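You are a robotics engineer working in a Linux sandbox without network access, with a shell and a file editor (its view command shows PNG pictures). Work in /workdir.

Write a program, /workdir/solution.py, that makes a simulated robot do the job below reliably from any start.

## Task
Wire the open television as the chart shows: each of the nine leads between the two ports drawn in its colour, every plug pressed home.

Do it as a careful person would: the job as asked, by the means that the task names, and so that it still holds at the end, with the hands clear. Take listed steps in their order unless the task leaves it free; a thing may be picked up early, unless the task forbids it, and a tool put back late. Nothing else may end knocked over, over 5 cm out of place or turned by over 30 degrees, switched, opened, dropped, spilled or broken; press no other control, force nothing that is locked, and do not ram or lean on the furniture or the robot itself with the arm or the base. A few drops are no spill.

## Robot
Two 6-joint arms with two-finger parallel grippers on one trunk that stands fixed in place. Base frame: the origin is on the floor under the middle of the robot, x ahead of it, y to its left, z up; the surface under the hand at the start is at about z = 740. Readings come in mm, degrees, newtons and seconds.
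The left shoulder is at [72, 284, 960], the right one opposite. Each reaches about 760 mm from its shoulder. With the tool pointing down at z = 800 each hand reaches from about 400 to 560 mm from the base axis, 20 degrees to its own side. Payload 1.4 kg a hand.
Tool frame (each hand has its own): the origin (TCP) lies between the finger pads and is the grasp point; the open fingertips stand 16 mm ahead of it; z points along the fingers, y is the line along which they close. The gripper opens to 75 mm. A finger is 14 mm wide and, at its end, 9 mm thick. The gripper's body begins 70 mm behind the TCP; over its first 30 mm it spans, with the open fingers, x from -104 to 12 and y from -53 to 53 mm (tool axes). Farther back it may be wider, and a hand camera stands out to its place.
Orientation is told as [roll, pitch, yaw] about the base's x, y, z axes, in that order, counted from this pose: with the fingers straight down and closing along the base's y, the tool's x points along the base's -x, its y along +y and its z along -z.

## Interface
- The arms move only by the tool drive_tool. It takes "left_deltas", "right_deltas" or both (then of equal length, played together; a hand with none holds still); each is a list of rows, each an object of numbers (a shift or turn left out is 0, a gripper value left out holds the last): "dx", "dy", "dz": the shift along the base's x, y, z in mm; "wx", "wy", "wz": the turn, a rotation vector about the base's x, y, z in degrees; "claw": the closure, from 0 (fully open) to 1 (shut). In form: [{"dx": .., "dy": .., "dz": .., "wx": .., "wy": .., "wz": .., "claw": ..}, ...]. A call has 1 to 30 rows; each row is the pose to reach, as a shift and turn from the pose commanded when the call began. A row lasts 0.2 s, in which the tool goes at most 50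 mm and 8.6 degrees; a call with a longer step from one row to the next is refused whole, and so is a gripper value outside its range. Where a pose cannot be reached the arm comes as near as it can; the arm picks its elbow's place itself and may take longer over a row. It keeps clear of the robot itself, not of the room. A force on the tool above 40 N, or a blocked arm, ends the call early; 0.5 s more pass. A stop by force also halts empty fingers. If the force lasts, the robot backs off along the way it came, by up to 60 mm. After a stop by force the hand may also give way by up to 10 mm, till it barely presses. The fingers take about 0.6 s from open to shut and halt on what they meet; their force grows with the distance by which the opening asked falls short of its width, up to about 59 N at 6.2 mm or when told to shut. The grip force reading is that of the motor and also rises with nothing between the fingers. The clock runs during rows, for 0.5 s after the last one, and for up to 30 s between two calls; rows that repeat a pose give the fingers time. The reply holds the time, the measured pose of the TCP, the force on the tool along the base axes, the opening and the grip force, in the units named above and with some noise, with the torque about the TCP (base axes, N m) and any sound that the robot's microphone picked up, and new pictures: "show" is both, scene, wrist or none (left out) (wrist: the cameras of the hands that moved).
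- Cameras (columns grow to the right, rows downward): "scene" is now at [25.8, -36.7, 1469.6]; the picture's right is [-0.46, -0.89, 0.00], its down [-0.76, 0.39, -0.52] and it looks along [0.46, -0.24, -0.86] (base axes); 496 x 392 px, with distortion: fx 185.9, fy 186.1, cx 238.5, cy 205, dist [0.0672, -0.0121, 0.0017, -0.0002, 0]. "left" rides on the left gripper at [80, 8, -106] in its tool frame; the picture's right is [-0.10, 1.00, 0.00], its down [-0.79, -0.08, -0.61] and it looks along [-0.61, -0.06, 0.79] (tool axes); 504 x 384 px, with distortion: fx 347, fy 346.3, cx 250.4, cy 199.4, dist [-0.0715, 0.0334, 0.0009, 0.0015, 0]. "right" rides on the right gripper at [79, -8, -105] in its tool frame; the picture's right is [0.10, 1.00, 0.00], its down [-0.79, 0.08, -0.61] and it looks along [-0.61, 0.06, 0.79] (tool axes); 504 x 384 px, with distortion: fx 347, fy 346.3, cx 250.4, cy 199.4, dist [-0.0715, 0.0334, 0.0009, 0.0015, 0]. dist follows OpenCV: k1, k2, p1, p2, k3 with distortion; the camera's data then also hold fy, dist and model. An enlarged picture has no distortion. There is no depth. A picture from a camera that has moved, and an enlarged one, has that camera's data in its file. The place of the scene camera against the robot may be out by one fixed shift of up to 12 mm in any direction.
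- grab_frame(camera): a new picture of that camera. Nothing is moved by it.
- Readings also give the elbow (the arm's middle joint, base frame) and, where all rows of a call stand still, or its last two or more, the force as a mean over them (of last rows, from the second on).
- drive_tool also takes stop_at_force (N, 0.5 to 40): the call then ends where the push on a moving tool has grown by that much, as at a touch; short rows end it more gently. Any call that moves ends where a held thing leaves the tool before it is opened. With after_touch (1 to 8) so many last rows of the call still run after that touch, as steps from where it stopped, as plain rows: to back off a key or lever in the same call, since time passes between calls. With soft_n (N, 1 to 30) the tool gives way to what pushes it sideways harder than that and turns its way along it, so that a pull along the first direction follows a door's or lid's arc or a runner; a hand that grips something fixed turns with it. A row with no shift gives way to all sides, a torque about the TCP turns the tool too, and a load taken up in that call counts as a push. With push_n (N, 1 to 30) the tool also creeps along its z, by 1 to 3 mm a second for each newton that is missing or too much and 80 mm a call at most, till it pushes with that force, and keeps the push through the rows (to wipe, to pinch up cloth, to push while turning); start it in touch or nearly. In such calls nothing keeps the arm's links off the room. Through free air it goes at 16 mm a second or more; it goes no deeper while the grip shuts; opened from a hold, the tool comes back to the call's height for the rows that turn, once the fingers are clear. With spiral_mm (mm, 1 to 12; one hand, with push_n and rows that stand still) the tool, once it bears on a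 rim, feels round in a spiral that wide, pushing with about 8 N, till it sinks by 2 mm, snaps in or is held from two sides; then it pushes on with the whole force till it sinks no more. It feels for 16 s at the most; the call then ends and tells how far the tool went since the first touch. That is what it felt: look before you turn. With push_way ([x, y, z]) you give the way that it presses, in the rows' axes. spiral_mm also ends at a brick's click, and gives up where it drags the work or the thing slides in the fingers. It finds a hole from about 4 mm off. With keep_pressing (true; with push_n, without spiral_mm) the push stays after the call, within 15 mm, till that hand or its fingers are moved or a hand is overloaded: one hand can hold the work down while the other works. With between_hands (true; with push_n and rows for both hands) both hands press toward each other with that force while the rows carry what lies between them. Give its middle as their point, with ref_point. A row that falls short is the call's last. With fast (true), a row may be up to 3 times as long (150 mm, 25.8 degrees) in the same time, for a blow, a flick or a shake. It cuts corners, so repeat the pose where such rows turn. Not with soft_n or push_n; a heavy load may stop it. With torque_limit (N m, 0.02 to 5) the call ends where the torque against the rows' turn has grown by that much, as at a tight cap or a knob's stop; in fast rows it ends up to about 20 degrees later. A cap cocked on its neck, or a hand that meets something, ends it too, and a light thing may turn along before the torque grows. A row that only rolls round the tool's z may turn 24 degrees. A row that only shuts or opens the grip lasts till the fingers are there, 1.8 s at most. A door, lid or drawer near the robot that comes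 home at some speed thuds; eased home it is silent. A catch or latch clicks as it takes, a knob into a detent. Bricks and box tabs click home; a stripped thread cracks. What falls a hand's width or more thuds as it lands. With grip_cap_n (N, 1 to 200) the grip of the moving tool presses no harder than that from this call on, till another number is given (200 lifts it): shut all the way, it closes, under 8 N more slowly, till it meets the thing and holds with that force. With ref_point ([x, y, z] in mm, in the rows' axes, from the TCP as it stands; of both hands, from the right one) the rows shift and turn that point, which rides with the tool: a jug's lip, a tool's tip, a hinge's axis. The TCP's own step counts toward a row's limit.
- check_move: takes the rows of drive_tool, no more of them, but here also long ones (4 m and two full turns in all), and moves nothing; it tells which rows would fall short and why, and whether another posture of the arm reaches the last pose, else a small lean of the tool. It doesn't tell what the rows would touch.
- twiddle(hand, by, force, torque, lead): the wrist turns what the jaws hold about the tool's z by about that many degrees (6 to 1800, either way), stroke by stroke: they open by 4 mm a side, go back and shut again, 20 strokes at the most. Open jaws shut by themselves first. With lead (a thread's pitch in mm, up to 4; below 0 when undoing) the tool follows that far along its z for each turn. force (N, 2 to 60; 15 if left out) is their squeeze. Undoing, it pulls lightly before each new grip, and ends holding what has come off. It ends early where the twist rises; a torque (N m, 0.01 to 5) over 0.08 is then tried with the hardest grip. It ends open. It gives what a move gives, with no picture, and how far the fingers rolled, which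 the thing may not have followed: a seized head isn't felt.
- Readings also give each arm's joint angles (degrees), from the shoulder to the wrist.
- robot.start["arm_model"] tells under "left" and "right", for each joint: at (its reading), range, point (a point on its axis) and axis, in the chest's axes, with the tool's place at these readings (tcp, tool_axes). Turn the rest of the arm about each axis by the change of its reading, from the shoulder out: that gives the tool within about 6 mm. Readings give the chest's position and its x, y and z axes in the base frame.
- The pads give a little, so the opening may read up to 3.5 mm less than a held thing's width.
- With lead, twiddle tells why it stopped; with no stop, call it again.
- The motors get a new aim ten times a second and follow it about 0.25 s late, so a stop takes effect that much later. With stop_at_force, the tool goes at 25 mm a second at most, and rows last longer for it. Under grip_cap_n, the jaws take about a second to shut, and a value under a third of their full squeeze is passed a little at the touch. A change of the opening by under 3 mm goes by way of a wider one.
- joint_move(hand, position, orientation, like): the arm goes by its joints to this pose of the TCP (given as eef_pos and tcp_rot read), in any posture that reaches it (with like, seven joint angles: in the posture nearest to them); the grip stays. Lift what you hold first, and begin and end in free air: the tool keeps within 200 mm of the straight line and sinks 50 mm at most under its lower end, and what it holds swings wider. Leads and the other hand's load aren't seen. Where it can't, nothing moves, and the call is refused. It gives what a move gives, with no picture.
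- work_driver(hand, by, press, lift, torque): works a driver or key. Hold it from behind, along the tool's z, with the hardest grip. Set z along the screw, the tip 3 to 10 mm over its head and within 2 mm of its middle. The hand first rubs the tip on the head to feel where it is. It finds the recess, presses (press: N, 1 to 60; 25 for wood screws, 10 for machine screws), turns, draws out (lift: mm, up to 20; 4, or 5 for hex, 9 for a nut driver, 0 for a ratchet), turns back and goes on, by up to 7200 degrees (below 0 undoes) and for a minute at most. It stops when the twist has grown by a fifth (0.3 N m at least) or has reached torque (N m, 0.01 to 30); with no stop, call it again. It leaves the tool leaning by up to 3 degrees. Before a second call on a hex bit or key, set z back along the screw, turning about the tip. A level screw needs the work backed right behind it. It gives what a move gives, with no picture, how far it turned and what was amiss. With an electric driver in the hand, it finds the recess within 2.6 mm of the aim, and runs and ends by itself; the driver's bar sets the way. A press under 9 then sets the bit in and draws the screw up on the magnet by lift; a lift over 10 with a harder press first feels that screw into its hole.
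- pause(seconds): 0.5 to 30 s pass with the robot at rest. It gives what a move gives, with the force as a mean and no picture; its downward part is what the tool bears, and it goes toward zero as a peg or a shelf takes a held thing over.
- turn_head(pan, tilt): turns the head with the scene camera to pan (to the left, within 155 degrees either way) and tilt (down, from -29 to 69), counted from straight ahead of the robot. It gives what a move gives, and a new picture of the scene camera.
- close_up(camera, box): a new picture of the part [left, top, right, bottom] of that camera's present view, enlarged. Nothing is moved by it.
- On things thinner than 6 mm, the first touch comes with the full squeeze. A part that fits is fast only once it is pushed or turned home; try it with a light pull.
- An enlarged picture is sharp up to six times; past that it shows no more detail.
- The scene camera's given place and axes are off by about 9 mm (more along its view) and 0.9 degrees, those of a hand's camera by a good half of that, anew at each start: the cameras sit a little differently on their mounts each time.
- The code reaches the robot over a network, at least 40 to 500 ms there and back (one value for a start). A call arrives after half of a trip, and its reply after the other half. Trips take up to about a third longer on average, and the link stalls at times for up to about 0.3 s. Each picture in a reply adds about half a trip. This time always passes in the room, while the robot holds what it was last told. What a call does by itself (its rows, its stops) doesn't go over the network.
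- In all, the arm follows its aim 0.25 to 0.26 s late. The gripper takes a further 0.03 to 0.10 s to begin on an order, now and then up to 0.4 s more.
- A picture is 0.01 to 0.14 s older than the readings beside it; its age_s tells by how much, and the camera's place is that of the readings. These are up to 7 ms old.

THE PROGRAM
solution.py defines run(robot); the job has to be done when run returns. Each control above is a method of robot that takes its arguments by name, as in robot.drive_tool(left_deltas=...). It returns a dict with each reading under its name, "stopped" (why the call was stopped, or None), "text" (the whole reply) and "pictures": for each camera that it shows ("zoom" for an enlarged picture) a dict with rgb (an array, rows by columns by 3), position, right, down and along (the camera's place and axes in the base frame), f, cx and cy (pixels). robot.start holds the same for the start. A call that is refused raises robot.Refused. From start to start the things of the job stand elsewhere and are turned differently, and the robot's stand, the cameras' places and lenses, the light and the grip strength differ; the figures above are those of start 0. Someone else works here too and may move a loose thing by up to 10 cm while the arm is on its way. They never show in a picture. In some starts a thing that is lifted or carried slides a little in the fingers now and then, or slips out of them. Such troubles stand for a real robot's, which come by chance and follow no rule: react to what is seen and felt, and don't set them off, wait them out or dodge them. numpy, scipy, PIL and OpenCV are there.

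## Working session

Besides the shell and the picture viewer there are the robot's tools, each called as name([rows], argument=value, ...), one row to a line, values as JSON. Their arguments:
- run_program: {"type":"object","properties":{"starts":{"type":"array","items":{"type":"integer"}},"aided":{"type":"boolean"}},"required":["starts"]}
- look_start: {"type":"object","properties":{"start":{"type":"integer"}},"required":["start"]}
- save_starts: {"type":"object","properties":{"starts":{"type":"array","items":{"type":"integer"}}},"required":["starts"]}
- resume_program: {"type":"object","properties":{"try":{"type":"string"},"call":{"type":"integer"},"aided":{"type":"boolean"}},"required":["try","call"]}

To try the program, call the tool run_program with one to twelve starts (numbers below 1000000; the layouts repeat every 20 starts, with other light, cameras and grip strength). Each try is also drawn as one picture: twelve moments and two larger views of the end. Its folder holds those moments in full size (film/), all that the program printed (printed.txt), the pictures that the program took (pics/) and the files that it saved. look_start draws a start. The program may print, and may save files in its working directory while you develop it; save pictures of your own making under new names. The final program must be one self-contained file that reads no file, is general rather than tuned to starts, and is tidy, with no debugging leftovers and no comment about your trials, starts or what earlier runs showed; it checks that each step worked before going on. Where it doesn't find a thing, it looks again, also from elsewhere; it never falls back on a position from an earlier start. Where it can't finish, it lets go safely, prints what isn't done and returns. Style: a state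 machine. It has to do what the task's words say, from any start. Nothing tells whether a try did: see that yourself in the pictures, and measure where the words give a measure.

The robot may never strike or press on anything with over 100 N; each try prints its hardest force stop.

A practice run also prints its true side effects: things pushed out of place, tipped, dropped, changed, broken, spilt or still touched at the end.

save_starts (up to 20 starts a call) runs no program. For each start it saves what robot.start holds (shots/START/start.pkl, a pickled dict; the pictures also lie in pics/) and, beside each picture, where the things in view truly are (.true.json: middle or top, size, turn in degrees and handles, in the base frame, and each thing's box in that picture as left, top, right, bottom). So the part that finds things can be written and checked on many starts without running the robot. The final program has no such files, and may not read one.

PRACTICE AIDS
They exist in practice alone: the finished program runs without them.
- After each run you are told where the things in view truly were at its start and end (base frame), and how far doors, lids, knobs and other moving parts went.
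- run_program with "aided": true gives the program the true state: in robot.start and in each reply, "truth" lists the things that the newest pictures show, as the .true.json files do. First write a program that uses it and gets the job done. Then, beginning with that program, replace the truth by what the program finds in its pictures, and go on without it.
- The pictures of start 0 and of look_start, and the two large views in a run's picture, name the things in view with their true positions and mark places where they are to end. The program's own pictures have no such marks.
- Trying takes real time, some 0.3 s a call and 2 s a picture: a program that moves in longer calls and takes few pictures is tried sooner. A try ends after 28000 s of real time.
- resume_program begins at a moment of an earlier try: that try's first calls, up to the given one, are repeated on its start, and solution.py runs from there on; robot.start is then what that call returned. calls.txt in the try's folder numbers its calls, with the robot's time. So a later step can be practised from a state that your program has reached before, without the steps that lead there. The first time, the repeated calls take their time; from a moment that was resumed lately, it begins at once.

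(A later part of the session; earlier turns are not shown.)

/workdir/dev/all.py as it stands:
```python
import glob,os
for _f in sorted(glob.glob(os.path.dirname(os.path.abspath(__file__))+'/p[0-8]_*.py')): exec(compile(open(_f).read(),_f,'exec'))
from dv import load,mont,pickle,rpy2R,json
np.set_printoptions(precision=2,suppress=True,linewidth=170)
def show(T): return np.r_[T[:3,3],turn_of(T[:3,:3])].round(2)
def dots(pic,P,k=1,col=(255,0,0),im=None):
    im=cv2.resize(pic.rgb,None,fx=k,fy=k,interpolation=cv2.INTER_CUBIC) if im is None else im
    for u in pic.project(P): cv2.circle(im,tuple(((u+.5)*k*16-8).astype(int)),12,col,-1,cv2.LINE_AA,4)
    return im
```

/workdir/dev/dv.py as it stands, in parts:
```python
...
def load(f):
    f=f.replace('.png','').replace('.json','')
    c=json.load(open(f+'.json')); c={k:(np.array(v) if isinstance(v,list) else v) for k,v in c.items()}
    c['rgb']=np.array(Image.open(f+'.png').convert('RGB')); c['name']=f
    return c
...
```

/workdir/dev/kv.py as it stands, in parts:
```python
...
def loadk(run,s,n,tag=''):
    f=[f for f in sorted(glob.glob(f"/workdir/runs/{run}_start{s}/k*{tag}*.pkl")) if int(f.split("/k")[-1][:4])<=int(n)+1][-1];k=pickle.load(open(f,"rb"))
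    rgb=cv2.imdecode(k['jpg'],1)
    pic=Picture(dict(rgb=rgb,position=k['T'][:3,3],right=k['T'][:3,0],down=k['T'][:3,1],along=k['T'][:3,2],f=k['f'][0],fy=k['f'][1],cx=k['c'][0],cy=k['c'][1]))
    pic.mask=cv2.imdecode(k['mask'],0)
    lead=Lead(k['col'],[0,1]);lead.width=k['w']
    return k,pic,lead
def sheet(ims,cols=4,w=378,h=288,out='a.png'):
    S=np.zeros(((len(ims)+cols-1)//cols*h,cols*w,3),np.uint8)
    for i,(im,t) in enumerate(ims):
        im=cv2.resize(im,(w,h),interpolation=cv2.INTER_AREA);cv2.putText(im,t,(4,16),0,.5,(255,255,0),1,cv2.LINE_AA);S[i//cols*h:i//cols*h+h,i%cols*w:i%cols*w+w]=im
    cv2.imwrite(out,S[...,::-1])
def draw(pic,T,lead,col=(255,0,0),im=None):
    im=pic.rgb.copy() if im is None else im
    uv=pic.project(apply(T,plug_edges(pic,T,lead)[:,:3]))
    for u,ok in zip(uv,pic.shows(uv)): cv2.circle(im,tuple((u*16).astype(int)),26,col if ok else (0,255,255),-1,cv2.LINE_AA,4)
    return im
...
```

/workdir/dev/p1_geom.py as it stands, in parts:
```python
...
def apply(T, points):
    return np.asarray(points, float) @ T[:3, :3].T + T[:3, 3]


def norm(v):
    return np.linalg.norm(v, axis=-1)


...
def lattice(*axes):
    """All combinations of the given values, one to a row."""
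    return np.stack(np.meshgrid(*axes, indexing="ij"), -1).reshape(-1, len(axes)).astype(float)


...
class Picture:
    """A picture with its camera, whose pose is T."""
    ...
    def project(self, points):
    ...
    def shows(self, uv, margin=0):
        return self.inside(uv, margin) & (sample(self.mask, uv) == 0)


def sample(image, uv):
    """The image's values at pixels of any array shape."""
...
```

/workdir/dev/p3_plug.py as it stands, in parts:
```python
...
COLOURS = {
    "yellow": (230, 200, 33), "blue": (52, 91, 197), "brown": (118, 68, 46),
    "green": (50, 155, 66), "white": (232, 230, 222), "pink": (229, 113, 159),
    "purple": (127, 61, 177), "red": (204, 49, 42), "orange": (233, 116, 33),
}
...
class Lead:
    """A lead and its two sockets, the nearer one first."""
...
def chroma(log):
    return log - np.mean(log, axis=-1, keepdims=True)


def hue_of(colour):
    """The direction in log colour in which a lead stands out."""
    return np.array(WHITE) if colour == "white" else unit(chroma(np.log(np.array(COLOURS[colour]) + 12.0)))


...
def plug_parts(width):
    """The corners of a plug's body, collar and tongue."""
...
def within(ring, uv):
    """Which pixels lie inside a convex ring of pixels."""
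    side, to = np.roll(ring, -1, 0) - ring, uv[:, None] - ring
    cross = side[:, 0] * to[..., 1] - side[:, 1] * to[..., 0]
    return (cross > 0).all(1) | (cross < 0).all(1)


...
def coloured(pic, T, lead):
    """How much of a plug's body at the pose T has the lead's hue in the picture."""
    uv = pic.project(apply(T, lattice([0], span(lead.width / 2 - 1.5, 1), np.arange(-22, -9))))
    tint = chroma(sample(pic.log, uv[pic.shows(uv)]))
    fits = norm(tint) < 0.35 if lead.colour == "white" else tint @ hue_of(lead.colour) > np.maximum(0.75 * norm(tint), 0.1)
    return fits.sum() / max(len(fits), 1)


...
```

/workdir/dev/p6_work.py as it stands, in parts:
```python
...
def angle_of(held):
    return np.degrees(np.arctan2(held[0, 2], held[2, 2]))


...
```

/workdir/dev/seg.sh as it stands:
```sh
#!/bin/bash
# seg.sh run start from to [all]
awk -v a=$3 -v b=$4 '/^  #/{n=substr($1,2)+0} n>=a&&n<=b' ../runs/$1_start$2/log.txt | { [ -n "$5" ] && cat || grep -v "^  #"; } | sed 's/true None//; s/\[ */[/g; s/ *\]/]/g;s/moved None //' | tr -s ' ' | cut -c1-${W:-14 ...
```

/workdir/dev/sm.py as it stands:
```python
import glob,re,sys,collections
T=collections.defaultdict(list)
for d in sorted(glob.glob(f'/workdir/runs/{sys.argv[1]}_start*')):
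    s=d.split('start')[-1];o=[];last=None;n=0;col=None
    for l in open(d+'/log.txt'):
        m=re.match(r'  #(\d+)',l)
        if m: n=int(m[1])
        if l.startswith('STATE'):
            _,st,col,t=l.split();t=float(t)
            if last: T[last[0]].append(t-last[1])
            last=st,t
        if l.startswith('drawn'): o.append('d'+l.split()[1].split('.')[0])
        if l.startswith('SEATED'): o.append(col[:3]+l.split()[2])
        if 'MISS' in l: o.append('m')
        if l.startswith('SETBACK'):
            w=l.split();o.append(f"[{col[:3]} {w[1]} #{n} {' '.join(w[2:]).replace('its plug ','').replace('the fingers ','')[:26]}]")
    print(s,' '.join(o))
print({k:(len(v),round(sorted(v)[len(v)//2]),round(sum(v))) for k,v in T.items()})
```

View /workdir/dev/a.png

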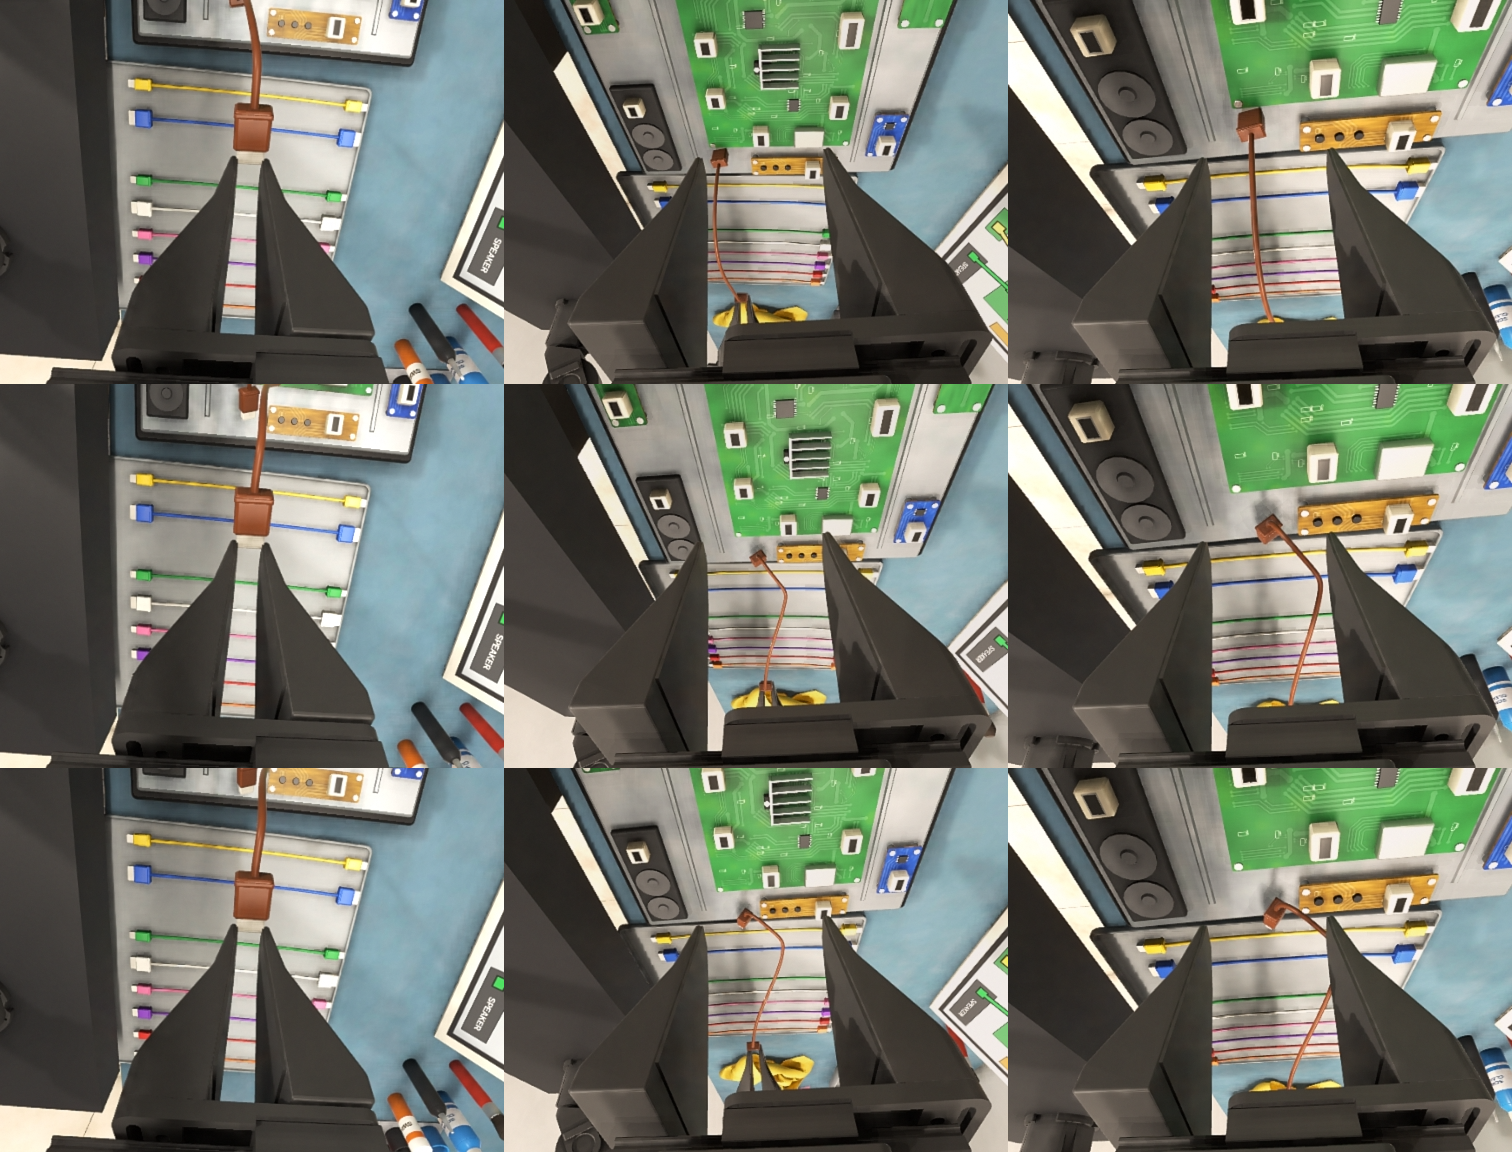

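```bash
cd /workdir/dev; python sm.py 056 | cut -c1-700; python sm.py 058 | cut -c1-500
```

```text
80 d0 d28 d38 m pin14 m pin17 bro3 m bro7 whi10 m whi9 blu13 blu16 red2 red6 pur12 pur15 yel1 yel5 ora8 ora11 m m gre0 gre4
82 d0 d37 pin14 pin17 bro3 bro7 whi10 [whi hand_over #299 isn't where it should be] whi9 blu13 blu16 red2 red6 pur12 pur15 [yel take #670 isn't where it should be] [yel take #680 isn't where it should be] m yel1 yel5 ora8 ora11 gre0 gre4
83 d0 d35 d48 pin14 m pin17 m bro3 bro7 whi10 whi9 blu13 blu16 red2 red6 pur12 m pur15 yel1 [yel hand_over #760 missed its plug] yel5 ora8 ora11 gre0 m gre4
84 d0 d28 d48 m pin14 pin17 bro3 m bro7 [whi take #300 isn't where it should be] m whi10 [whi hand_over #369 missed its plug] whi9 m blu13 blu16 red2 m red6 m m pur12 pur15 yel1 m yel5 m ora8 m ora11 m m gre0 gre4
85 d0 d22 d29 d38 m pin14 pin17 bro3 bro7 m whi10 whi9 blu13 blu16 m red2 red6 m pur12 pur15 yel1 yel5 ora8 ora11 gre0 gre4
87 d0 d39 m pin14 pin17 bro3 bro7 m whi10 [whi hand_over #322 missed its plug] whi9 blu13 blu16 red2 m red6 pur12 pur15 yel1 m yel5 ora8 ora11 m gre0 gre4
89 d0 d32 d44 pin14 m pin17 m bro3 [bro hand_over #237 isn't where it should be] bro7 [whi take #316 isn't where it should be] [whi take #329 isn't where it should be] [whi take #354 a move was stopped (stoppe] [whi take #374 isn't where it should be] [whi take #394 doesn't stand upright] [whi take #414 isn't where it should be] [whi take #437 doesn't stand upright] [whi take #457 isn't where it should be] blu13 blu16 m m m red2 red6 pur12 pur15 m yel1 yel5 m ora8 ora11 m gre0 m gre4
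91 d0 d34 d43 pin14 m m pin17 bro3 bro7 whi10 [whi hand_over #331 isn't where it should be] m whi9 [blu insert #434 didn't go in] [blu take #452 isn't where it should be] [blu take #469 isn't where it should be] [blu take #486 isn't where it should be] [blu take #503 isn't where it should be] [blu take #520 isn't where it should be] [blu take #537 isn't where it should be] [blu take #554 isn't where it should be] [red take #592 isn't where it should be] [red take #602 isn't where it should be] red2 red6 m pur12 [pur insert #795 a move was stopped (stoppe] pur15 [yel pick #869 missed its tongue] [yel pick #893 a move was stopped (stoppe] yel1 m m m m m m m m [yel insert #1065 didn't go in] m 
92 d0 d34 d46 pin14 pin17 bro3 [bro hand_over #220 missed its plug] m bro7 m whi10 [whi hand_over #349 isn't where it should be] whi9 blu13 blu16 red2 red6 m pur12 pur15 m yel1 yel5 ora8 ora11 m gre0 gre4
94 d0 d37 m pin14 m pin17 bro3 bro7 m whi10 [whi hand_over #345 missed its plug] m whi9 blu13 blu16 red2 red6 pur12 pur15 yel1 m yel5 m m m ora8 ora11 gre0 gre4
98 d0 d25 d45 pin14 m pin17 bro3 bro7 m whi10 [whi hand_over #350 missed its plug] [whi hand_over #369 missed its plug] m m m m m m m m [whi insert #503 didn't go in] [whi hand_over #540 missed its plug] [whi hand_over #550 isn't where it should be] [whi hand_over #570 missed its plug] [whi hand_over #589 isn't where it should be] m whi9 blu13 blu16 red2 red6 pur12 pur15 m yel1 m yel5 [ora pick #1090 missed its tongue] ora8 [ora hand_over #1173 missed its plug] ora11 gre0 [gre hand_over #1294 missed its plug] m gre4
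99 d0 d32 d40 pin14 pin17 [bro take #175 doesn't stand upright] [bro take #185 isn't where it should be] m bro3 m m m bro7 m whi10 [whi hand_over #401 missed its plug] whi9 [blu take #481 missed its plug] blu13 blu16 m m m m m m m m m [red insert #711 didn't go in] [red take #734 isn't where it should be] [red take #755 isn't where it should be] [red take #778 isn't where it should be] [red take #803 missed its plug] [red take #823 isn't where it should be] [red take #851 missed its plug] [red take #871 isn't where it should be] m pur12 pur15 yel1 yel5 m ora8 ora11 [gre take #1222 doesn't stand upright] [gre take #1238 doesn't stand upright] m gre0 gre4
{'survey': (12, 10, 124), 'draw_tray': (34, 48, 1175), 'choose': (123, 6, 848), 'find': (111, 2, 278), 'pick': (111, 37, 4072), 'stand': (132, 12, 1608), 'take': (139, 34, 4734), 'carry': (107, 10, 1080), 'insert': (215, 31, 7865), 'hand_over': (126, 27, 3411), 'carry_on': (108, 12, 1359), 'recover': (58, 4, 269), 'resume': (52, 0, 209), 'give_up': (3, 14, 41), 'give': (3, 37, 110)}
100 d0 d30 d45 [bro take #87 doesn't stand upright] [bro take #97 doesn't stand upright] [bro take #128 doesn't stand upright] [bro take #161 doesn't stand upright] [bro take #191 doesn't stand upright] [bro take #226 isn't where it should be] [bro take #259 doesn't stand upright] [bro take #292 doesn't stand upright]
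102 d0 d27 d42 [pin find #38 it isn't to be seen] [pin find #38 it isn't to be seen] [pin find #38 it isn't to be seen] [whi find #38 it isn't to be seen] [whi find #38 it isn't to be seen] [whi find #38 it isn't to be seen] [pin find #38 it isn't to be seen] [pin find #38 it isn't to be seen] [pin find #38 it isn't to be seen] [whi find #38 it isn't to be seen] [whi find #38 it isn't to be seen] [whi find #38 it isn't to be seen] [pin find #38 it isn't to be seen] [pin find #38 it isn't to be s
103 d0 d28 d54 [whi take #88 isn't where it should be] [whi take #98 isn't where it should be] m whi10 [whi hand_over #177 missed its plug] m whi9 m ora8 ora11
104 d0 d37 [bro take #80 doesn't stand upright] [bro take #90 doesn't stand upright] [bro take #119 doesn't stand upright] m m [bro insert #191 didn't go in] [bro take #222 doesn't stand upright] [bro take #251 isn't where it should be] [bro take #282 isn't where it should be] [bro take #313 isn't where it should be]
105 d0 d29 d40 m blu13 blu16 [red take #203 isn't where it should be] [red take #213 isn't where it should be] [red take #248 isn't where it should be] [red take #281 isn't where it should be] [red take #314 isn't where it should be] [red take #345 doesn't stand upright]
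107 d0 d37 bro3 bro7 gre0 m gre4
109 d0 d29 d39 [bro take #100 isn't where it should be] [bro take #119 isn't where it should be] [bro take #148 isn't where it should be] [bro take #177 doesn't stand upright] [bro take #206 isn't where it should be] [bro take #235 isn't where it should be] [bro take #264 isn't where it should be] [bro take #293 isn't where it should be]
111 d0 d32 d46 [bro take #96 doesn't stand upright] [bro take #106 doesn't stand upright] [bro take #136 doesn't stand upright] [bro take #171 isn't where it should be] [bro take #202 doesn't stand upright] [bro take #237 isn't where it should be] [bro take #268 doesn't stand upright] [bro take #306 isn't where it should be]
112 d0 d36 m red2 m red6 m m [yel insert #248 didn't go in] [yel take #286 isn't where it should be] [yel take #324 a move was stopped (stoppe]
113 d0 d24 d37 m pin14 pin17 [whi find #165 it isn't to be seen] [whi find #165 it isn't to be seen] [whi find #165 it isn't to be seen] [whi find #165 it isn't to be seen] [whi find #165 it isn't to be seen] [whi find #165 it isn't to be seen] [whi find #165 it isn't to be seen]
117 d0 d26 d41 [bro take #89 isn't where it should be] [bro take #110 missed its plug] [bro take #145 doesn't stand upright] [bro take #174 doesn't stand upright] [bro take #203 doesn't stand upright] [bro take #232 doesn't stand upright] [bro take #261 doesn't stand upright] [bro take #301 missed its plug]
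119 d0 d34 d48 m bro3 bro7 m gre0 gre4
{'survey': (12, 10, 124), 'check_reach': (12, 0, 0), 'draw_tray': (33, 47, 1097), 'choose': (46, 12, 512), 'find': (42, 22, 590), 'pick': (21, 38, 777), 'stand': (57, 22, 1294), 'take': (63, 15, 1287), 'recover': (73, 5, 261), 'resume': (47, 9, 349), 'give_up': (6, 14, 69), 'carry': (14, 10, 142), 'insert': (20, 35, 746), 'hand_over': (10, 28, 288), 'carry_on': (9, 13, 113)}
```

```bash
cd /workdir/dev; W=130 ./seg.sh 056 91 405 436 | grep -v "sight\|bearing"; W=130 ./seg.sh 056 99 590 712 | grep  "held\|MISS\|STATE\|close"; W=130 ./seg.sh 058 112 200 250 | grep  "held\|MISS\|STATE\|close\|lean"
```

```text
 close 408 [66. -59.7 -17.7] tilt 2.19 hd -101.13 moved [9.1 -0. -2.2 -0.1 9.9 -6.1] sh 0.67 true 4
 wrong 12.85
 close 411 [65.1 -52.8 -17.7] tilt 26.65 hd 94.17 moved [6.7 -0.2 -1.8 -1.6 41.6 2.8] sh 0.67 true 14
 wrong 41.59
 close 415 [62.9 -56.9 -17.7] tilt 8.36 hd 167.79 moved [-4. -2.4 -0.3 6.1 -3.8 9.9] sh 0.49 true 33
 wrong 16.78
 close 418 [59.9 -60.1 -17.7] tilt 12.09 hd -154.42 moved [-3.6 -2.5 0.3 1.7 -7.3 2.5] sh 0.48 true 34
 close 421 [60.2 -62.5 -17.7] tilt 6.02 hd -158.58 moved [-2.3 0.7 0.2 -4.8 3.7 -2.3] sh 0.54 true 34
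 close 424 [62.4 -62.7 -17.7] tilt 5.56 hd -121.11 moved [0. 2.1 -0.2 -2.9 -2.3 -4.1] sh 0.39 true 35
STATE carry blue 845.4
 held 429 a 6.07 grip [0.9 0.2 11.8] moved [-2.4 0.1 0.2] sh 0.59 tilt 18.76 true 45
STATE insert blue 854.2
 held 436 a 7.06 grip [1. 0.3 11.8] moved [0.4 0. 0.1] sh 0.46 tilt 1.44 true 26
 held 436 a -21.36 grip [6.2 -0.1 14.1] moved [-3.7 -0.5 0.7] sh 0.89 tilt 27.28 true 26
 lean 0 -94.0
SETBACK insert its plug didn't go in
STATE recover blue 860.0
STATE resume blue 860.0

 close 592 [66.9 -61.9 -17.7] tilt 29.97 hd -89.99 moved [-0.9 -0.5 0.4 1.8 -7.2 -1.2] sh 0.53 
STATE carry red 1162.5
 held 597 a -4.78 grip [2.9 0.8 13.9] moved [-0.1 0.7 1.3] sh 0.56 tilt 36.65 
STATE insert red 1172.1
 held 604 a -11.68 grip [3.6 0.9 14.5] moved [-1.4 0.1 0.4] sh 0.64 tilt 6.8 
 held 607 a -11.71 grip [3.6 0.9 14.4] moved [-0.1 0. -0.] sh 0.67 tilt 0.28 
 held 610 a -11.69 grip [3.6 0.9 14.4] moved [0. -0. -0.] sh 0.63 tilt 0.77 
 MISS touched 1.82 now [5.2 -0.8 1.8]
 held 620 a -11.93 grip [1.9 0.7 16.8] moved [-0.4 -0.1 -0.1] sh 0.66 tilt 1.34 
 held 623 a -11.99 grip [1.9 0.7 16.7] moved [-0. 0. -0.] sh 0.68 tilt 0.11 
 held 626 a -11.99 grip [1.9 0.7 16.7] moved [-0. -0. -0.] sh 0.7 tilt 0.14 
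 MISS touched 0.57 now [0.9 -0.6 0.6]
 held 632 a -11.65 grip [1.3 0.5 17.8] moved [0.2 -0.2 -0.3] sh 0.67 tilt 0.22 
 held 634 a -11.66 grip [1.3 0.6 17.7] moved [-0. 0.1 -0.] sh 0.69 tilt 0.18 
 MISS touched -0.11 now [4.5 0.2 -6.4]
 held 642 a -7.95 grip [1.5 -1. 18.5] moved [1.8 -1.5 -0.1] sh 0.64 tilt 3.01 
 held 644 a -7.99 grip [1.5 -1.1 18.5] moved [0. -0.1 0.] sh 0.69 tilt 0.09 
 held 647 a -8.08 grip [1.5 -1. 18.5] moved [-0. 0.1 0.] sh 0.64 tilt 0.4 
 MISS touched -5.23 now [6. -2.1 -5.2]
 held 653 a -11.7 grip [4.1 -0.2 14.9] moved [-0.8 0.6 0.4] sh 0.69 tilt 4.48 
 held 655 a -11.73 grip [4.1 -0.2 14.9] moved [-0. 0. 0.] sh 0.59 tilt 0.12 
 held 658 a -11.76 grip [4.1 -0.2 15.] moved [0. -0. 0.] sh 0.59 tilt 0.39 
 MISS touched -6.48 now [6.6 -1.7 -6.5]
 held 666 a -8.94 grip [6.7 -0.1 9.7] moved [0.5 -0.2 -0.1] sh 0.73 tilt 1.76 
 held 668 a -8.93 grip [6.7 -0.1 9.7] moved [0. -0. -0.] sh 0.82 tilt 0.19 
 MISS touched -6.36 now [7.2 -1.3 -6.4]
 held 673 a -9.26 grip [9.4 0.2 5.] moved [-0.2 -0. 0.4] sh 0.72 tilt 1.49 
 held 675 a -9.2 grip [9.4 0.1 5.] moved [-0. -0. -0.] sh 0.73 tilt 0.17 
 held 678 a -9.14 grip [9.4 0.2 5.] moved [0. 0.1 -0.] sh 0.76 tilt 0.11 
 MISS touched -0.8 now [1.9 -1. -1.6]
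 held 686 a -9.92 grip [9. 0. 5.4] moved [-0.5 -0.2 0.4] sh 0.67 tilt 0.99 
 held 688 a -9.83 grip [8.9 0. 5.4] moved [-0. 0. -0.1] sh 0.78 tilt 0.22 
 held 691 a -9.78 grip [9. 0.1 5.4] moved [0.1 0. -0.] sh 0.8 tilt 0.09 
 MISS touched -1.82 now [2.9 -0.9 -1.8]
 held 699 a -8.82 grip [9.4 0.2 4.1] moved [0.2 0.1 -0.3] sh 0.69 tilt 0.91 
 held 701 a -8.74 grip [9.4 0.1 4.1] moved [-0. -0.1 -0.] sh 0.67 tilt 0.06 
 held 704 a -8.68 grip [9.4 0.1 4.1] moved [0. -0. -0.] sh 0.67 tilt 0.2 
 MISS touched -0.25 now [-0.2 -0.8 -0.2]
 held 712 a -9.09 grip [8.9 0. 5.1] moved [-0.2 0. 0.4] sh 0.67 tilt 0.12 
STATE recover red 1336.2
STATE resume red 1336.2
 close 206 [59.8 -74.4 -17.7] tilt 18.59 hd -82.07 moved [-8.3 -10.2 1.2 -2.1 -8.5 -6.4] sh 0.85 true 20
 close 208 [59.7 -77.1 -17.7] tilt 18.75 hd -79.4 moved [-2.6 -0.4 0.9 -0.9 -0.1 -1.9] sh 0.93 true 20
 close 210 [59.1 -78.5 -17.7] tilt 18.54 hd -79.88 moved [-1.2 -0.9 0.4 0.2 0.2 0.] sh 0.85 true 20
 close 213 [59.3 -78.7 -17.7] tilt 18.28 hd -81.42 moved [-0.2 0.2 0.1 0.5 0.3 0.3] sh 0.86 true 20
STATE carry yellow 443.1
 held 218 a 7.98 grip [-1.7 -0.3 11.1] moved [-0.2 -0.3 0.2] sh 0.86 tilt 19.59 true 20
STATE insert yellow 453.2
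 held 225 a 7.72 grip [-1.7 -0.1 11.2] moved [-0.1 0.2 0.1] sh 0.98 tilt 0.26 true 0
 lean 0 8.53
 held 228 a 7.75 grip [-1.7 -0. 11.1] moved [0.1 0. -0.1] sh 0.82 tilt 0.6 true 0
 MISS touched -3.06 now [0.2 -0.4 -3.5]
 held 239 a 10.33 grip [-0.8 -0.1 8.6] moved [0.3 -0.2 -0.2] sh 0.55 tilt 2.73 true 1
 held 239 a 32.72 grip [-2.4 0. 9.5] moved [5.1 0.1 -0.7] sh 0.72 tilt 25.06 true 1
 lean 12 -2.89
 held 242 a 32.71 grip [-2.4 0. 9.5] moved [0. -0. -0.] sh 0.59 tilt 12.04 true 13
 MISS touched -1.22 now [0.3 -0.6 -0.8]
 held 249 a 39.31 grip [-2.2 0.1 9.1] moved [1.8 0. -0.] sh 0.47 tilt 18.45 true 13
 held 249 a 58.75 grip [-2.5 0.9 10.8] moved [4.7 0.9 0.1] sh 0.59 tilt 37.89 true 13
 lean -12 -5.27
STATE recover yellow 503.9
STATE resume yellow 503.9
```

```bash
cd /workdir/dev; cat > ec.py <<'E'
import glob,re,pickle,sys
from kv import *
from multiprocessing import Pool
cv2.setNumThreads(1)
def loadf(f):
    k=pickle.load(open(f,"rb"));rgb=cv2.imdecode(k['jpg'],1)
    pic=Picture(dict(rgb=rgb,position=k['T'][:3,3],right=k['T'][:3,0],down=k['T'][:3,1],along=k['T'][:3,2],f=k['f'][0],fy=k['f'][1],cx=k['c'][0],cy=k['c'][1]))
    pic.mask=cv2.imdecode(k['mask'],0)
    lead=Lead(k['col'],[0,1]);lead.width=k['w']
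    return k,pic,lead
def foreign(pic,T,lead):
    ring=cv2.convexHull(np.float32(pic.project(apply(T,plug_parts(lead.width)[0]*[.85,.9,1]))))[:,0]
    uv=lattice(*np.linspace(ring.min(0),ring.max(0),18)[1:-1].T)
    log=sample(pic.log,uv[within(ring,uv)&pic.shows(uv)])
    tint=chroma(log)
    fits = norm(tint) < 0.35 if lead.colour == "white" else tint @ hue_of(lead.colour) > np.maximum(0.75 * norm(tint), 0.1)
    dark=log.max(-1)<np.log(12+25)
    return (~fits&~dark).sum()/max(len(fits),1),(~fits).sum()/max(len(fits),1)
def one(f):
    k,pic,lead=loadf(f)
    if not k['truth'] or abs(angle_of(k['P']))>65: return None
    W=k['tool']@k['P'];tilt=np.degrees(np.arccos(-W[2,2]))
    return f,k['col'],angle_of(k['P']),tilt-k['truth'][2],k['share'],coloured(pic,k['P'],lead),*foreign(pic,k['P'],lead)
if __name__=='__main__':
    fs=sorted(f for r in ('056','058','061') for f in glob.glob(f'/workdir/runs/{r}_start*/k*held.pkl'))
    with Pool(2) as p: R=[r for r in p.map(one,fs,20) if r]
    pickle.dump(R,open('ec.pkl','wb'));print(len(R))
    for c in COLOURS:
        A=np.array([r[2:] for r in R if r[1]==c and abs(r[3])<5]);print(c,len(A),'old',np.percentile(A[:,3],[1,10,50]),'foreign',np.percentile(A[:,4],[50,90,99]),'incl dark',np.percentile(A[:,5],[50,90,99]))
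    for r in R:
        if abs(r[3])>12: print(r[0][14:],r[1],np.array(r[2:]))
E
python ec.py
```

```text
737
yellow 110 old [1. 1. 1.] foreign [0.   0.01 0.04] incl dark [0.   0.01 0.04]
blue 76 old [0.94 1.   1.  ] foreign [0.   0.01 0.18] incl dark [0.   0.01 0.18]
brown 124 old [0.78 1.   1.  ] foreign [0.   0.02 0.27] incl dark [0.   0.05 0.27]
green 112 old [0.95 1.   1.  ] foreign [0.   0.01 0.13] incl dark [0.   0.03 0.13]
white 181 old [0.59 1.   1.  ] foreign [0.   0.01 0.41] incl dark [0.   0.01 0.41]
pink 27 old [0.97 1.   1.  ] foreign [0.   0.01 0.09] incl dark [0.   0.01 0.09]
purple 23 old [0.85 0.95 1.  ] foreign [0.06 0.11 0.16] incl dark [0.07 0.11 0.17]
red 1 old [1. 1. 1.] foreign [0. 0. 0.] incl dark [0. 0. 0.]
orange 6 old [1. 1. 1.] foreign [0. 0. 0.] incl dark [0. 0. 0.]
056_start80/k0268held.pkl brown [31.29 13.96  0.49  1.    0.    0.  ]
056_start80/k0965held.pkl green [-11.75  20.41   0.66   1.     0.     0.  ]
056_start80/k0973held.pkl green [-11.96 -21.83   0.76   1.     0.     0.  ]
056_start80/k0975held.pkl green [-11.99 -21.83   0.76   1.     0.     0.  ]
056_start80/k0984held.pkl green [-11.95 -21.65   0.61   1.     0.     0.  ]
056_start80/k0987held.pkl green [-11.99 -21.83   0.66   1.     0.     0.  ]
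056_start80/k0990held.pkl green [-12.01 -21.83   0.76   1.     0.     0.  ]
056_start80/k1003held.pkl green [-11.97 -17.     0.6    1.     0.     0.  ]
056_start80/k1006held.pkl green [-12.04 -18.9    0.62   1.     0.     0.  ]
056_start82/k0110held.pkl pink [22.97 47.13  0.81  1.    0.    0.  ]
056_start84/k0973held.pkl orange [16.58 24.98  0.71  1.    0.    0.  ]
056_start85/k0152held.pkl pink [29.01 39.59  0.56  1.    0.01  0.01]
056_start85/k0685held.pkl purple [27.84 23.01  0.8   1.    0.    0.  ]
056_start89/k0201held.pkl brown [ 14.88 -18.79   0.48   0.7    0.3    0.33]
056_start91/k0429held.pkl blue [  6.07 -26.24   0.59   0.78   0.29   0.29]
056_start94/k0365held.pkl white [ 41.24 -15.32   0.57   1.     0.     0.  ]
056_start98/k0208held.pkl brown [  6.28 -25.58   0.59   0.8    0.24   0.24]
056_start98/k0438held.pkl white [-4.52 30.62  0.39  0.49  0.25  0.25]
056_start99/k0261held.pkl brown [14.72 12.74  0.55  1.    0.    0.  ]
056_start99/k0280held.pkl brown [ 13.02 -12.76   0.41   1.     0.     0.  ]
056_start99/k0283held.pkl brown [ 13.03 -12.64   0.4    1.     0.     0.  ]
056_start99/k0293held.pkl brown [ 12.15 -13.79   0.48   1.     0.     0.  ]
058_start104/k0163held.pkl brown [-12.36 -21.23   0.62   1.     0.15   0.15]
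058_start104/k0171held.pkl brown [-12.09 -20.7    0.63   1.     0.14   0.14]
058_start104/k0173held.pkl brown [-12.02 -20.9    0.62   1.     0.16   0.16]
058_start104/k0182held.pkl brown [-12.31 -20.52   0.66   1.     0.08   0.08]
058_start104/k0185held.pkl brown [-12.24 -21.99   0.61   1.     0.14   0.14]
058_start112/k0239held.pkl yellow [32.72 24.06  0.72  1.    0.01  0.01]
058_start112/k0249held.pkl yellow [58.75 24.89  0.59  1.    0.    0.  ]
058_start119/k0231held.pkl green [  3.24 -13.79   0.71   1.     0.     0.  ]
061_start419/k0087held.pkl brown [-13.19 -15.21   0.65   0.87   0.22   0.23]
061_start419/k0098held.pkl brown [-12.89 -16.8    0.46   0.97   0.19   0.2 ]
061_start419/k0109held.pkl brown [30.28 32.8   0.43  0.68  0.3   0.3 ]
061_start419/k0112held.pkl brown [ -9.72 -16.8    0.58   0.99   0.2    0.2 ]
061_start419/k0124held.pkl brown [ -8.77 -17.69   0.52   0.99   0.17   0.18]
061_start424/k0155held.pkl brown [38.23 18.33  0.48  1.    0.    0.  ]
061_start449/k0105held.pkl brown [  5.1  -23.37   0.61   0.8    0.23   0.23]
061_start449/k0113held.pkl brown [ 5.39 21.83  0.69  1.    0.13  0.13]
```

```bash
cd /workdir/dev; cat > kw.py <<'E'
from kv import *
ims=[]
for a in sys.argv[1:]:
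    r,s,n,*tag=a.split(':');k,pic,lead=loadk(r,s,int(n)-1,*tag)
    ims.append((draw(pic,k['P'],lead),f"{a} {k['share']:.2f} a={angle_of(k['P']):.0f}"))
sheet(ims)
E
python kw.py 056:80:965:held 056:80:973:held 058:104:171:held 061:419:87:held 061:419:98:held 056:99:607:held 056:99:675:held 056:91:436:held 058:112:239:held 056:89:201:held 056:98:208:held 056:98:438:held;  W=130 ./seg.sh 056 80 940 975 | grep  "held\|MISS\|STATE\|close\|lean\|angle\|wrong"; W=130 ./seg.sh 061 419 60 90 | grep  "held\|MISS\|STATE\|close\|lean\|angle\|wrong"; W=130 ./seg.sh 056 99 570 600 | grep  "held\|MISS\|STATE\|close\|lean\|angle\|wrong"
```

```text
STATE stand green 1823.7
 held 943 a -88.34 grip [19.4 0.3 13.2] moved [1.7 0.4 0.] sh 0.92 tilt 72.72 true 72
STATE take green 1835.2
angle 3
 close 952 [67.9 -60.6 -17.7] tilt 4.68 hd -78.97 moved [8.1 1.9 -2. -1.3 7.3 -6.6] sh 0.67 true 0
 wrong 10.41
 close 955 [67.7 -58.6 -17.7] tilt 2.28 hd -52.79 moved [2. -0. -0.2 -0.8 2.7 -1.6] sh 0.71 true 1
 close 957 [67.1 -61.3 -17.7] tilt 7.02 hd -64.46 moved [-2.5 -0.9 0.1 -1. -4.7 -0.1] sh 0.64 true 1
 close 960 [66.7 -57.5 -17.7] tilt 4.83 hd 88.7 moved [3.8 0.2 -0.4 1.2 11.5 -0.1] sh 0.74 true 1
STATE carry green 1871.7
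 held 965 a 13.0 grip [-0.6 0. 13.3] moved [-1.4 -0. -0.5] sh 0.53 tilt 3.81 true 1
 held 965 a -11.75 grip [1.7 0. 14.4] moved [-5.5 0. -0.] sh 0.66 tilt 21.41 true 1
STATE insert green 1883.3
 held 973 a -11.96 grip [1.8 0.1 14.4] moved [-0. 0.1 -0.1] sh 0.76 tilt 0.17 true 22
 lean 0 16.1
 held 975 a -11.99 grip [1.8 0.1 14.4] moved [-0. -0.1 0.] sh 0.76 tilt 0.17 true 22
STATE take brown 138.3
angle -12
 close 67 [67.5 -68.2 -17.7] tilt 16.81 hd -67.79 moved [-2.1 -2.5 0.8 -7.6 12.7 -10.8] sh 0.73 true 14
 wrong 13.37
 close 71 [63.6 -67.9 -17.7] tilt 9.27 hd -107.62 moved [1. -3.7 -0.6 5.4 21.4 4.2] sh 0.42 true 26
 wrong 20.16
 close 74 [64.6 -65. -17.7] tilt 30.19 hd -82.47 moved [2.4 1.3 -1.5 -6.4 -1.9 -1.1] sh 0.67 true 43
 wrong -0.98
 close 76 [62.7 -64.1 -17.7] tilt 29.43 hd -83.96 moved [1. -1.8 -0.5 0.7 0.8 0.9] sh 0.44 true 45
 close 78 [62.7 -64.5 -17.7] tilt 29.57 hd -84.61 moved [-0.3 -0.1 0.2 0.3 -0.1 0.8] sh 0.47 true 45
 close 81 [61.7 -64.8 -17.7] tilt 29.13 hd -85.81 moved [-0.1 -1. 0.1 0.6 0.5 0.5] sh 0.44 true 45
STATE carry brown 188.6
 held 87 a -13.19 grip [-0.6 -0.5 11.9] moved [0.1 -0.4 0.2] sh 0.65 tilt 30.79 true 46
STATE insert brown 201.9
STATE stand red 1118.7
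 held 576 a -94.24 grip [20.1 -0.5 16.5] moved [3.2 -0.1 -0.1] sh 0.82 tilt 77.99 
STATE take red 1133.2
angle 9
 close 586 [69.1 -61.8 -17.7] tilt 12.08 hd -81.83 moved [7. 3.1 -1.8 -1.7 0. -2.3] sh 0.71 
 wrong 3.04
 close 588 [68.3 -62. -17.7] tilt 17.37 hd -82.38 moved [-0.2 -0.9 0. -0.3 -5.3 -1.1] sh 0.66 
 close 590 [67.3 -60.9 -17.7] tilt 22.69 hd -86.21 moved [1.1 -0.9 -0.4 1.1 -5.4 0.8] sh 0.56 
 close 592 [66.9 -61.9 -17.7] tilt 29.97 hd -89.99 moved [-0.9 -0.5 0.4 1.8 -7.2 -1.2] sh 0.53 
STATE carry red 1162.5
 held 597 a -4.78 grip [2.9 0.8 13.9] moved [-0.1 0.7 1.3] sh 0.56 tilt 36.65 
STATE insert red 1172.1
```

View /workdir/dev/a.png

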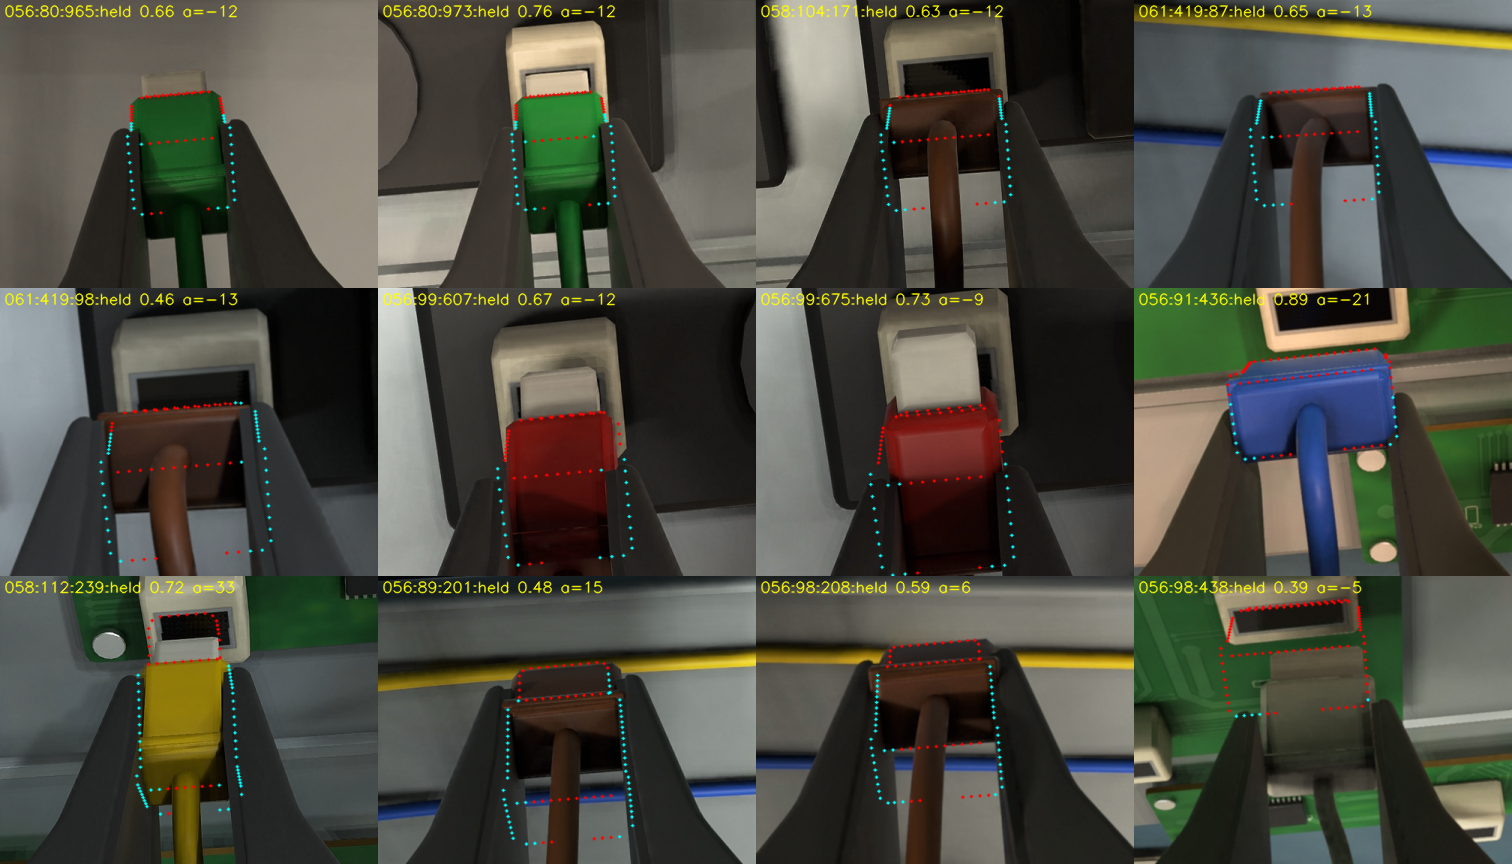

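```bash
cd /workdir/dev; cat ev.py; sed -n '/^def score_shifts/,/^def [a-z_]*(.*):$/p' p1_geom.py | head -60; grep -n "^def \|^class " p1_geom.py
```

```text
import glob,re,pickle,sys
from kv import *
from multiprocessing import Pool
cv2.setNumThreads(1)
def cases():
    out=[]
    for d in sorted(glob.glob('/workdir/runs/056_start*')):
        L=open(d+'/log.txt').read().split('STATE ');s=d.split('start')[-1]
        for i,seg in enumerate(L):
            if seg.startswith('take ') and 'SETBACK' not in seg:
                ns=list(map(int,re.findall(r'  close (\d+)',seg)));w=len(re.findall('wrong',seg))
                h=re.findall(r'  held (\d+) a (\S+) .*?sh (\S+)',L[i+2])
                if h and float(h[0][2])>0.6: out.append((s,ns[w-1:],int(h[0][0])))
    return out
def tiltx(T): return np.degrees(np.arctan2(T[1,2],-T[2,2]))
def right_rear(s,n):
    txt=open(f'/workdir/runs/056_start{s}/log.txt').read()
    m=[m for m in re.finditer(r'  #(\d+) r t=\S+ n=\d+ \[(.*?)\]',txt) if int(m[1])<n][-1];v=np.array(m[2].split(),float)
    hs=[int(m[1]) for m in re.finditer(r'STATE stand.*?  held (\d+)',txt,re.S) if int(m[1])<n]
    k=loadk('056',s,hs[-1]-1,'held')[0];H=k['P'] if k['share']>.35 else k['guess']
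    return apply(pose(v[:3],turn(v[3:])@DOWN)@H,REAR)
def one(c):
    s,ns,hn=c
    H=loadk('056',s,hn-1,'held')[0]['P'];ks=[loadk('056',s,n-1,'close') for n in ns]
    true=ks[-1][0]['tool']@H;lead=ks[0][2];floor=spot_for(lead)[2];plug=ks[0][0]['guess'];res=[]
    for (k,pic,_),(_,reach,depth) in zip(ks,APPROACH):
        if FIT is None: found,share=k['P'],k['share']
        else: found,share=FIT(pic,lead,plug,reach,depth,floor,right_rear(s,ns[0]))
        if share>0.35 and (reach>10 or norm(apply(found,BODY)-apply(plug,BODY))<2*reach): plug=found
        e=inv(ks[-1][0]['tool'])
        res.append(np.r_[tiltx(plug)-tiltx(true),apply(e@plug,GRIP_POINT)-apply(e@true,GRIP_POINT),share,(k['truth'][2] if k['truth'] else np.nan)-np.degrees(np.arccos(-plug[2,2]))])
    return s,ns[0],lead.colour,tiltx(true),true[1,3],np.array(res)
def report(name,fit,sel=slice(None)):
    global FIT
    FIT=fit
    with Pool(2) as p: R=p.map(one,cases()[sel])
    print(name,len(R))
    for j in (0,3):
        A=np.array([r[5][j] for r in R]);print('  stage',j,'med',np.nanmedian(A,0).round(1),'p90',np.nanpercentile(abs(A-np.nanmedian(A,0)),90,axis=0).round(1),'max',np.nanmax(abs(A-np.nanmedian(A,0)),0).round(1))
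    print('  bad',[(r[0],r[1],r[2][:3],r[5][[0,3],0].round().tolist()) for r in R if abs(r[5][[0,3],0]).max()>11])
    return R
if __name__=='__main__':
    R=report('logged',None)
    print([(int(r[4]),int(r[3])) for r in R if r[2]!='white'])
def score_shifts(pic, T, edges, shifts, gap, cap=0.3, toll=0.0):
    """How many of a model's edge points fit the picture at each shift of its pose T, less a toll for each that shows.

    The colours are probed a gap of pixels to both sides, and their contrast counts up to the cap.
    """
    normal = edge_pixels(pic, T, edges)[1]
    uv = pic.project(apply(T, edges[:, :3]) + shifts[:, None])
    change = sample(pic.log, uv - gap * normal) - sample(pic.log, uv + gap * normal)
    return ((np.clip(contrast(change, edges[:, 9:12]) / cap, -1, 1) - toll) * pic.shows(uv)).sum(1)


def leeway(shifts, turns, ray=None, depth=0.0, spin=0.0):
20:def pose(p=(0, 0, 0), R=None):
28:def turn(vector):
33:def turn_of(R):
37:def rx(a):
42:def ry(a):
47:def rz(a):
52:def inv(T):
56:def apply(T, points):
60:def norm(v):
64:def unit(v):
69:def heading(v):
73:def wrap(a):
77:def lattice(*axes):
82:def span(reach, step):
86:def nudge(x, about):
92:def lifted(T, height):
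96:def backed(T, distance):
100:def blend(a, b, k):
105:class Picture:
159:def sample(image, uv):
168:class Edges:
192:def edge_pixels(pic, T, edges):
202:def contrast(change, step):
207:def seek_edges(pic, uv, normal, step, reach):
223:def score_shifts(pic, T, edges, shifts, gap, cap=0.3, toll=0.0):
234:def leeway(shifts, turns, ray=None, depth=0.0, spin=0.0):
247:def fit_edges(pics, edges, T, spread, reaches, about, prior=None, floor=0.06):
```

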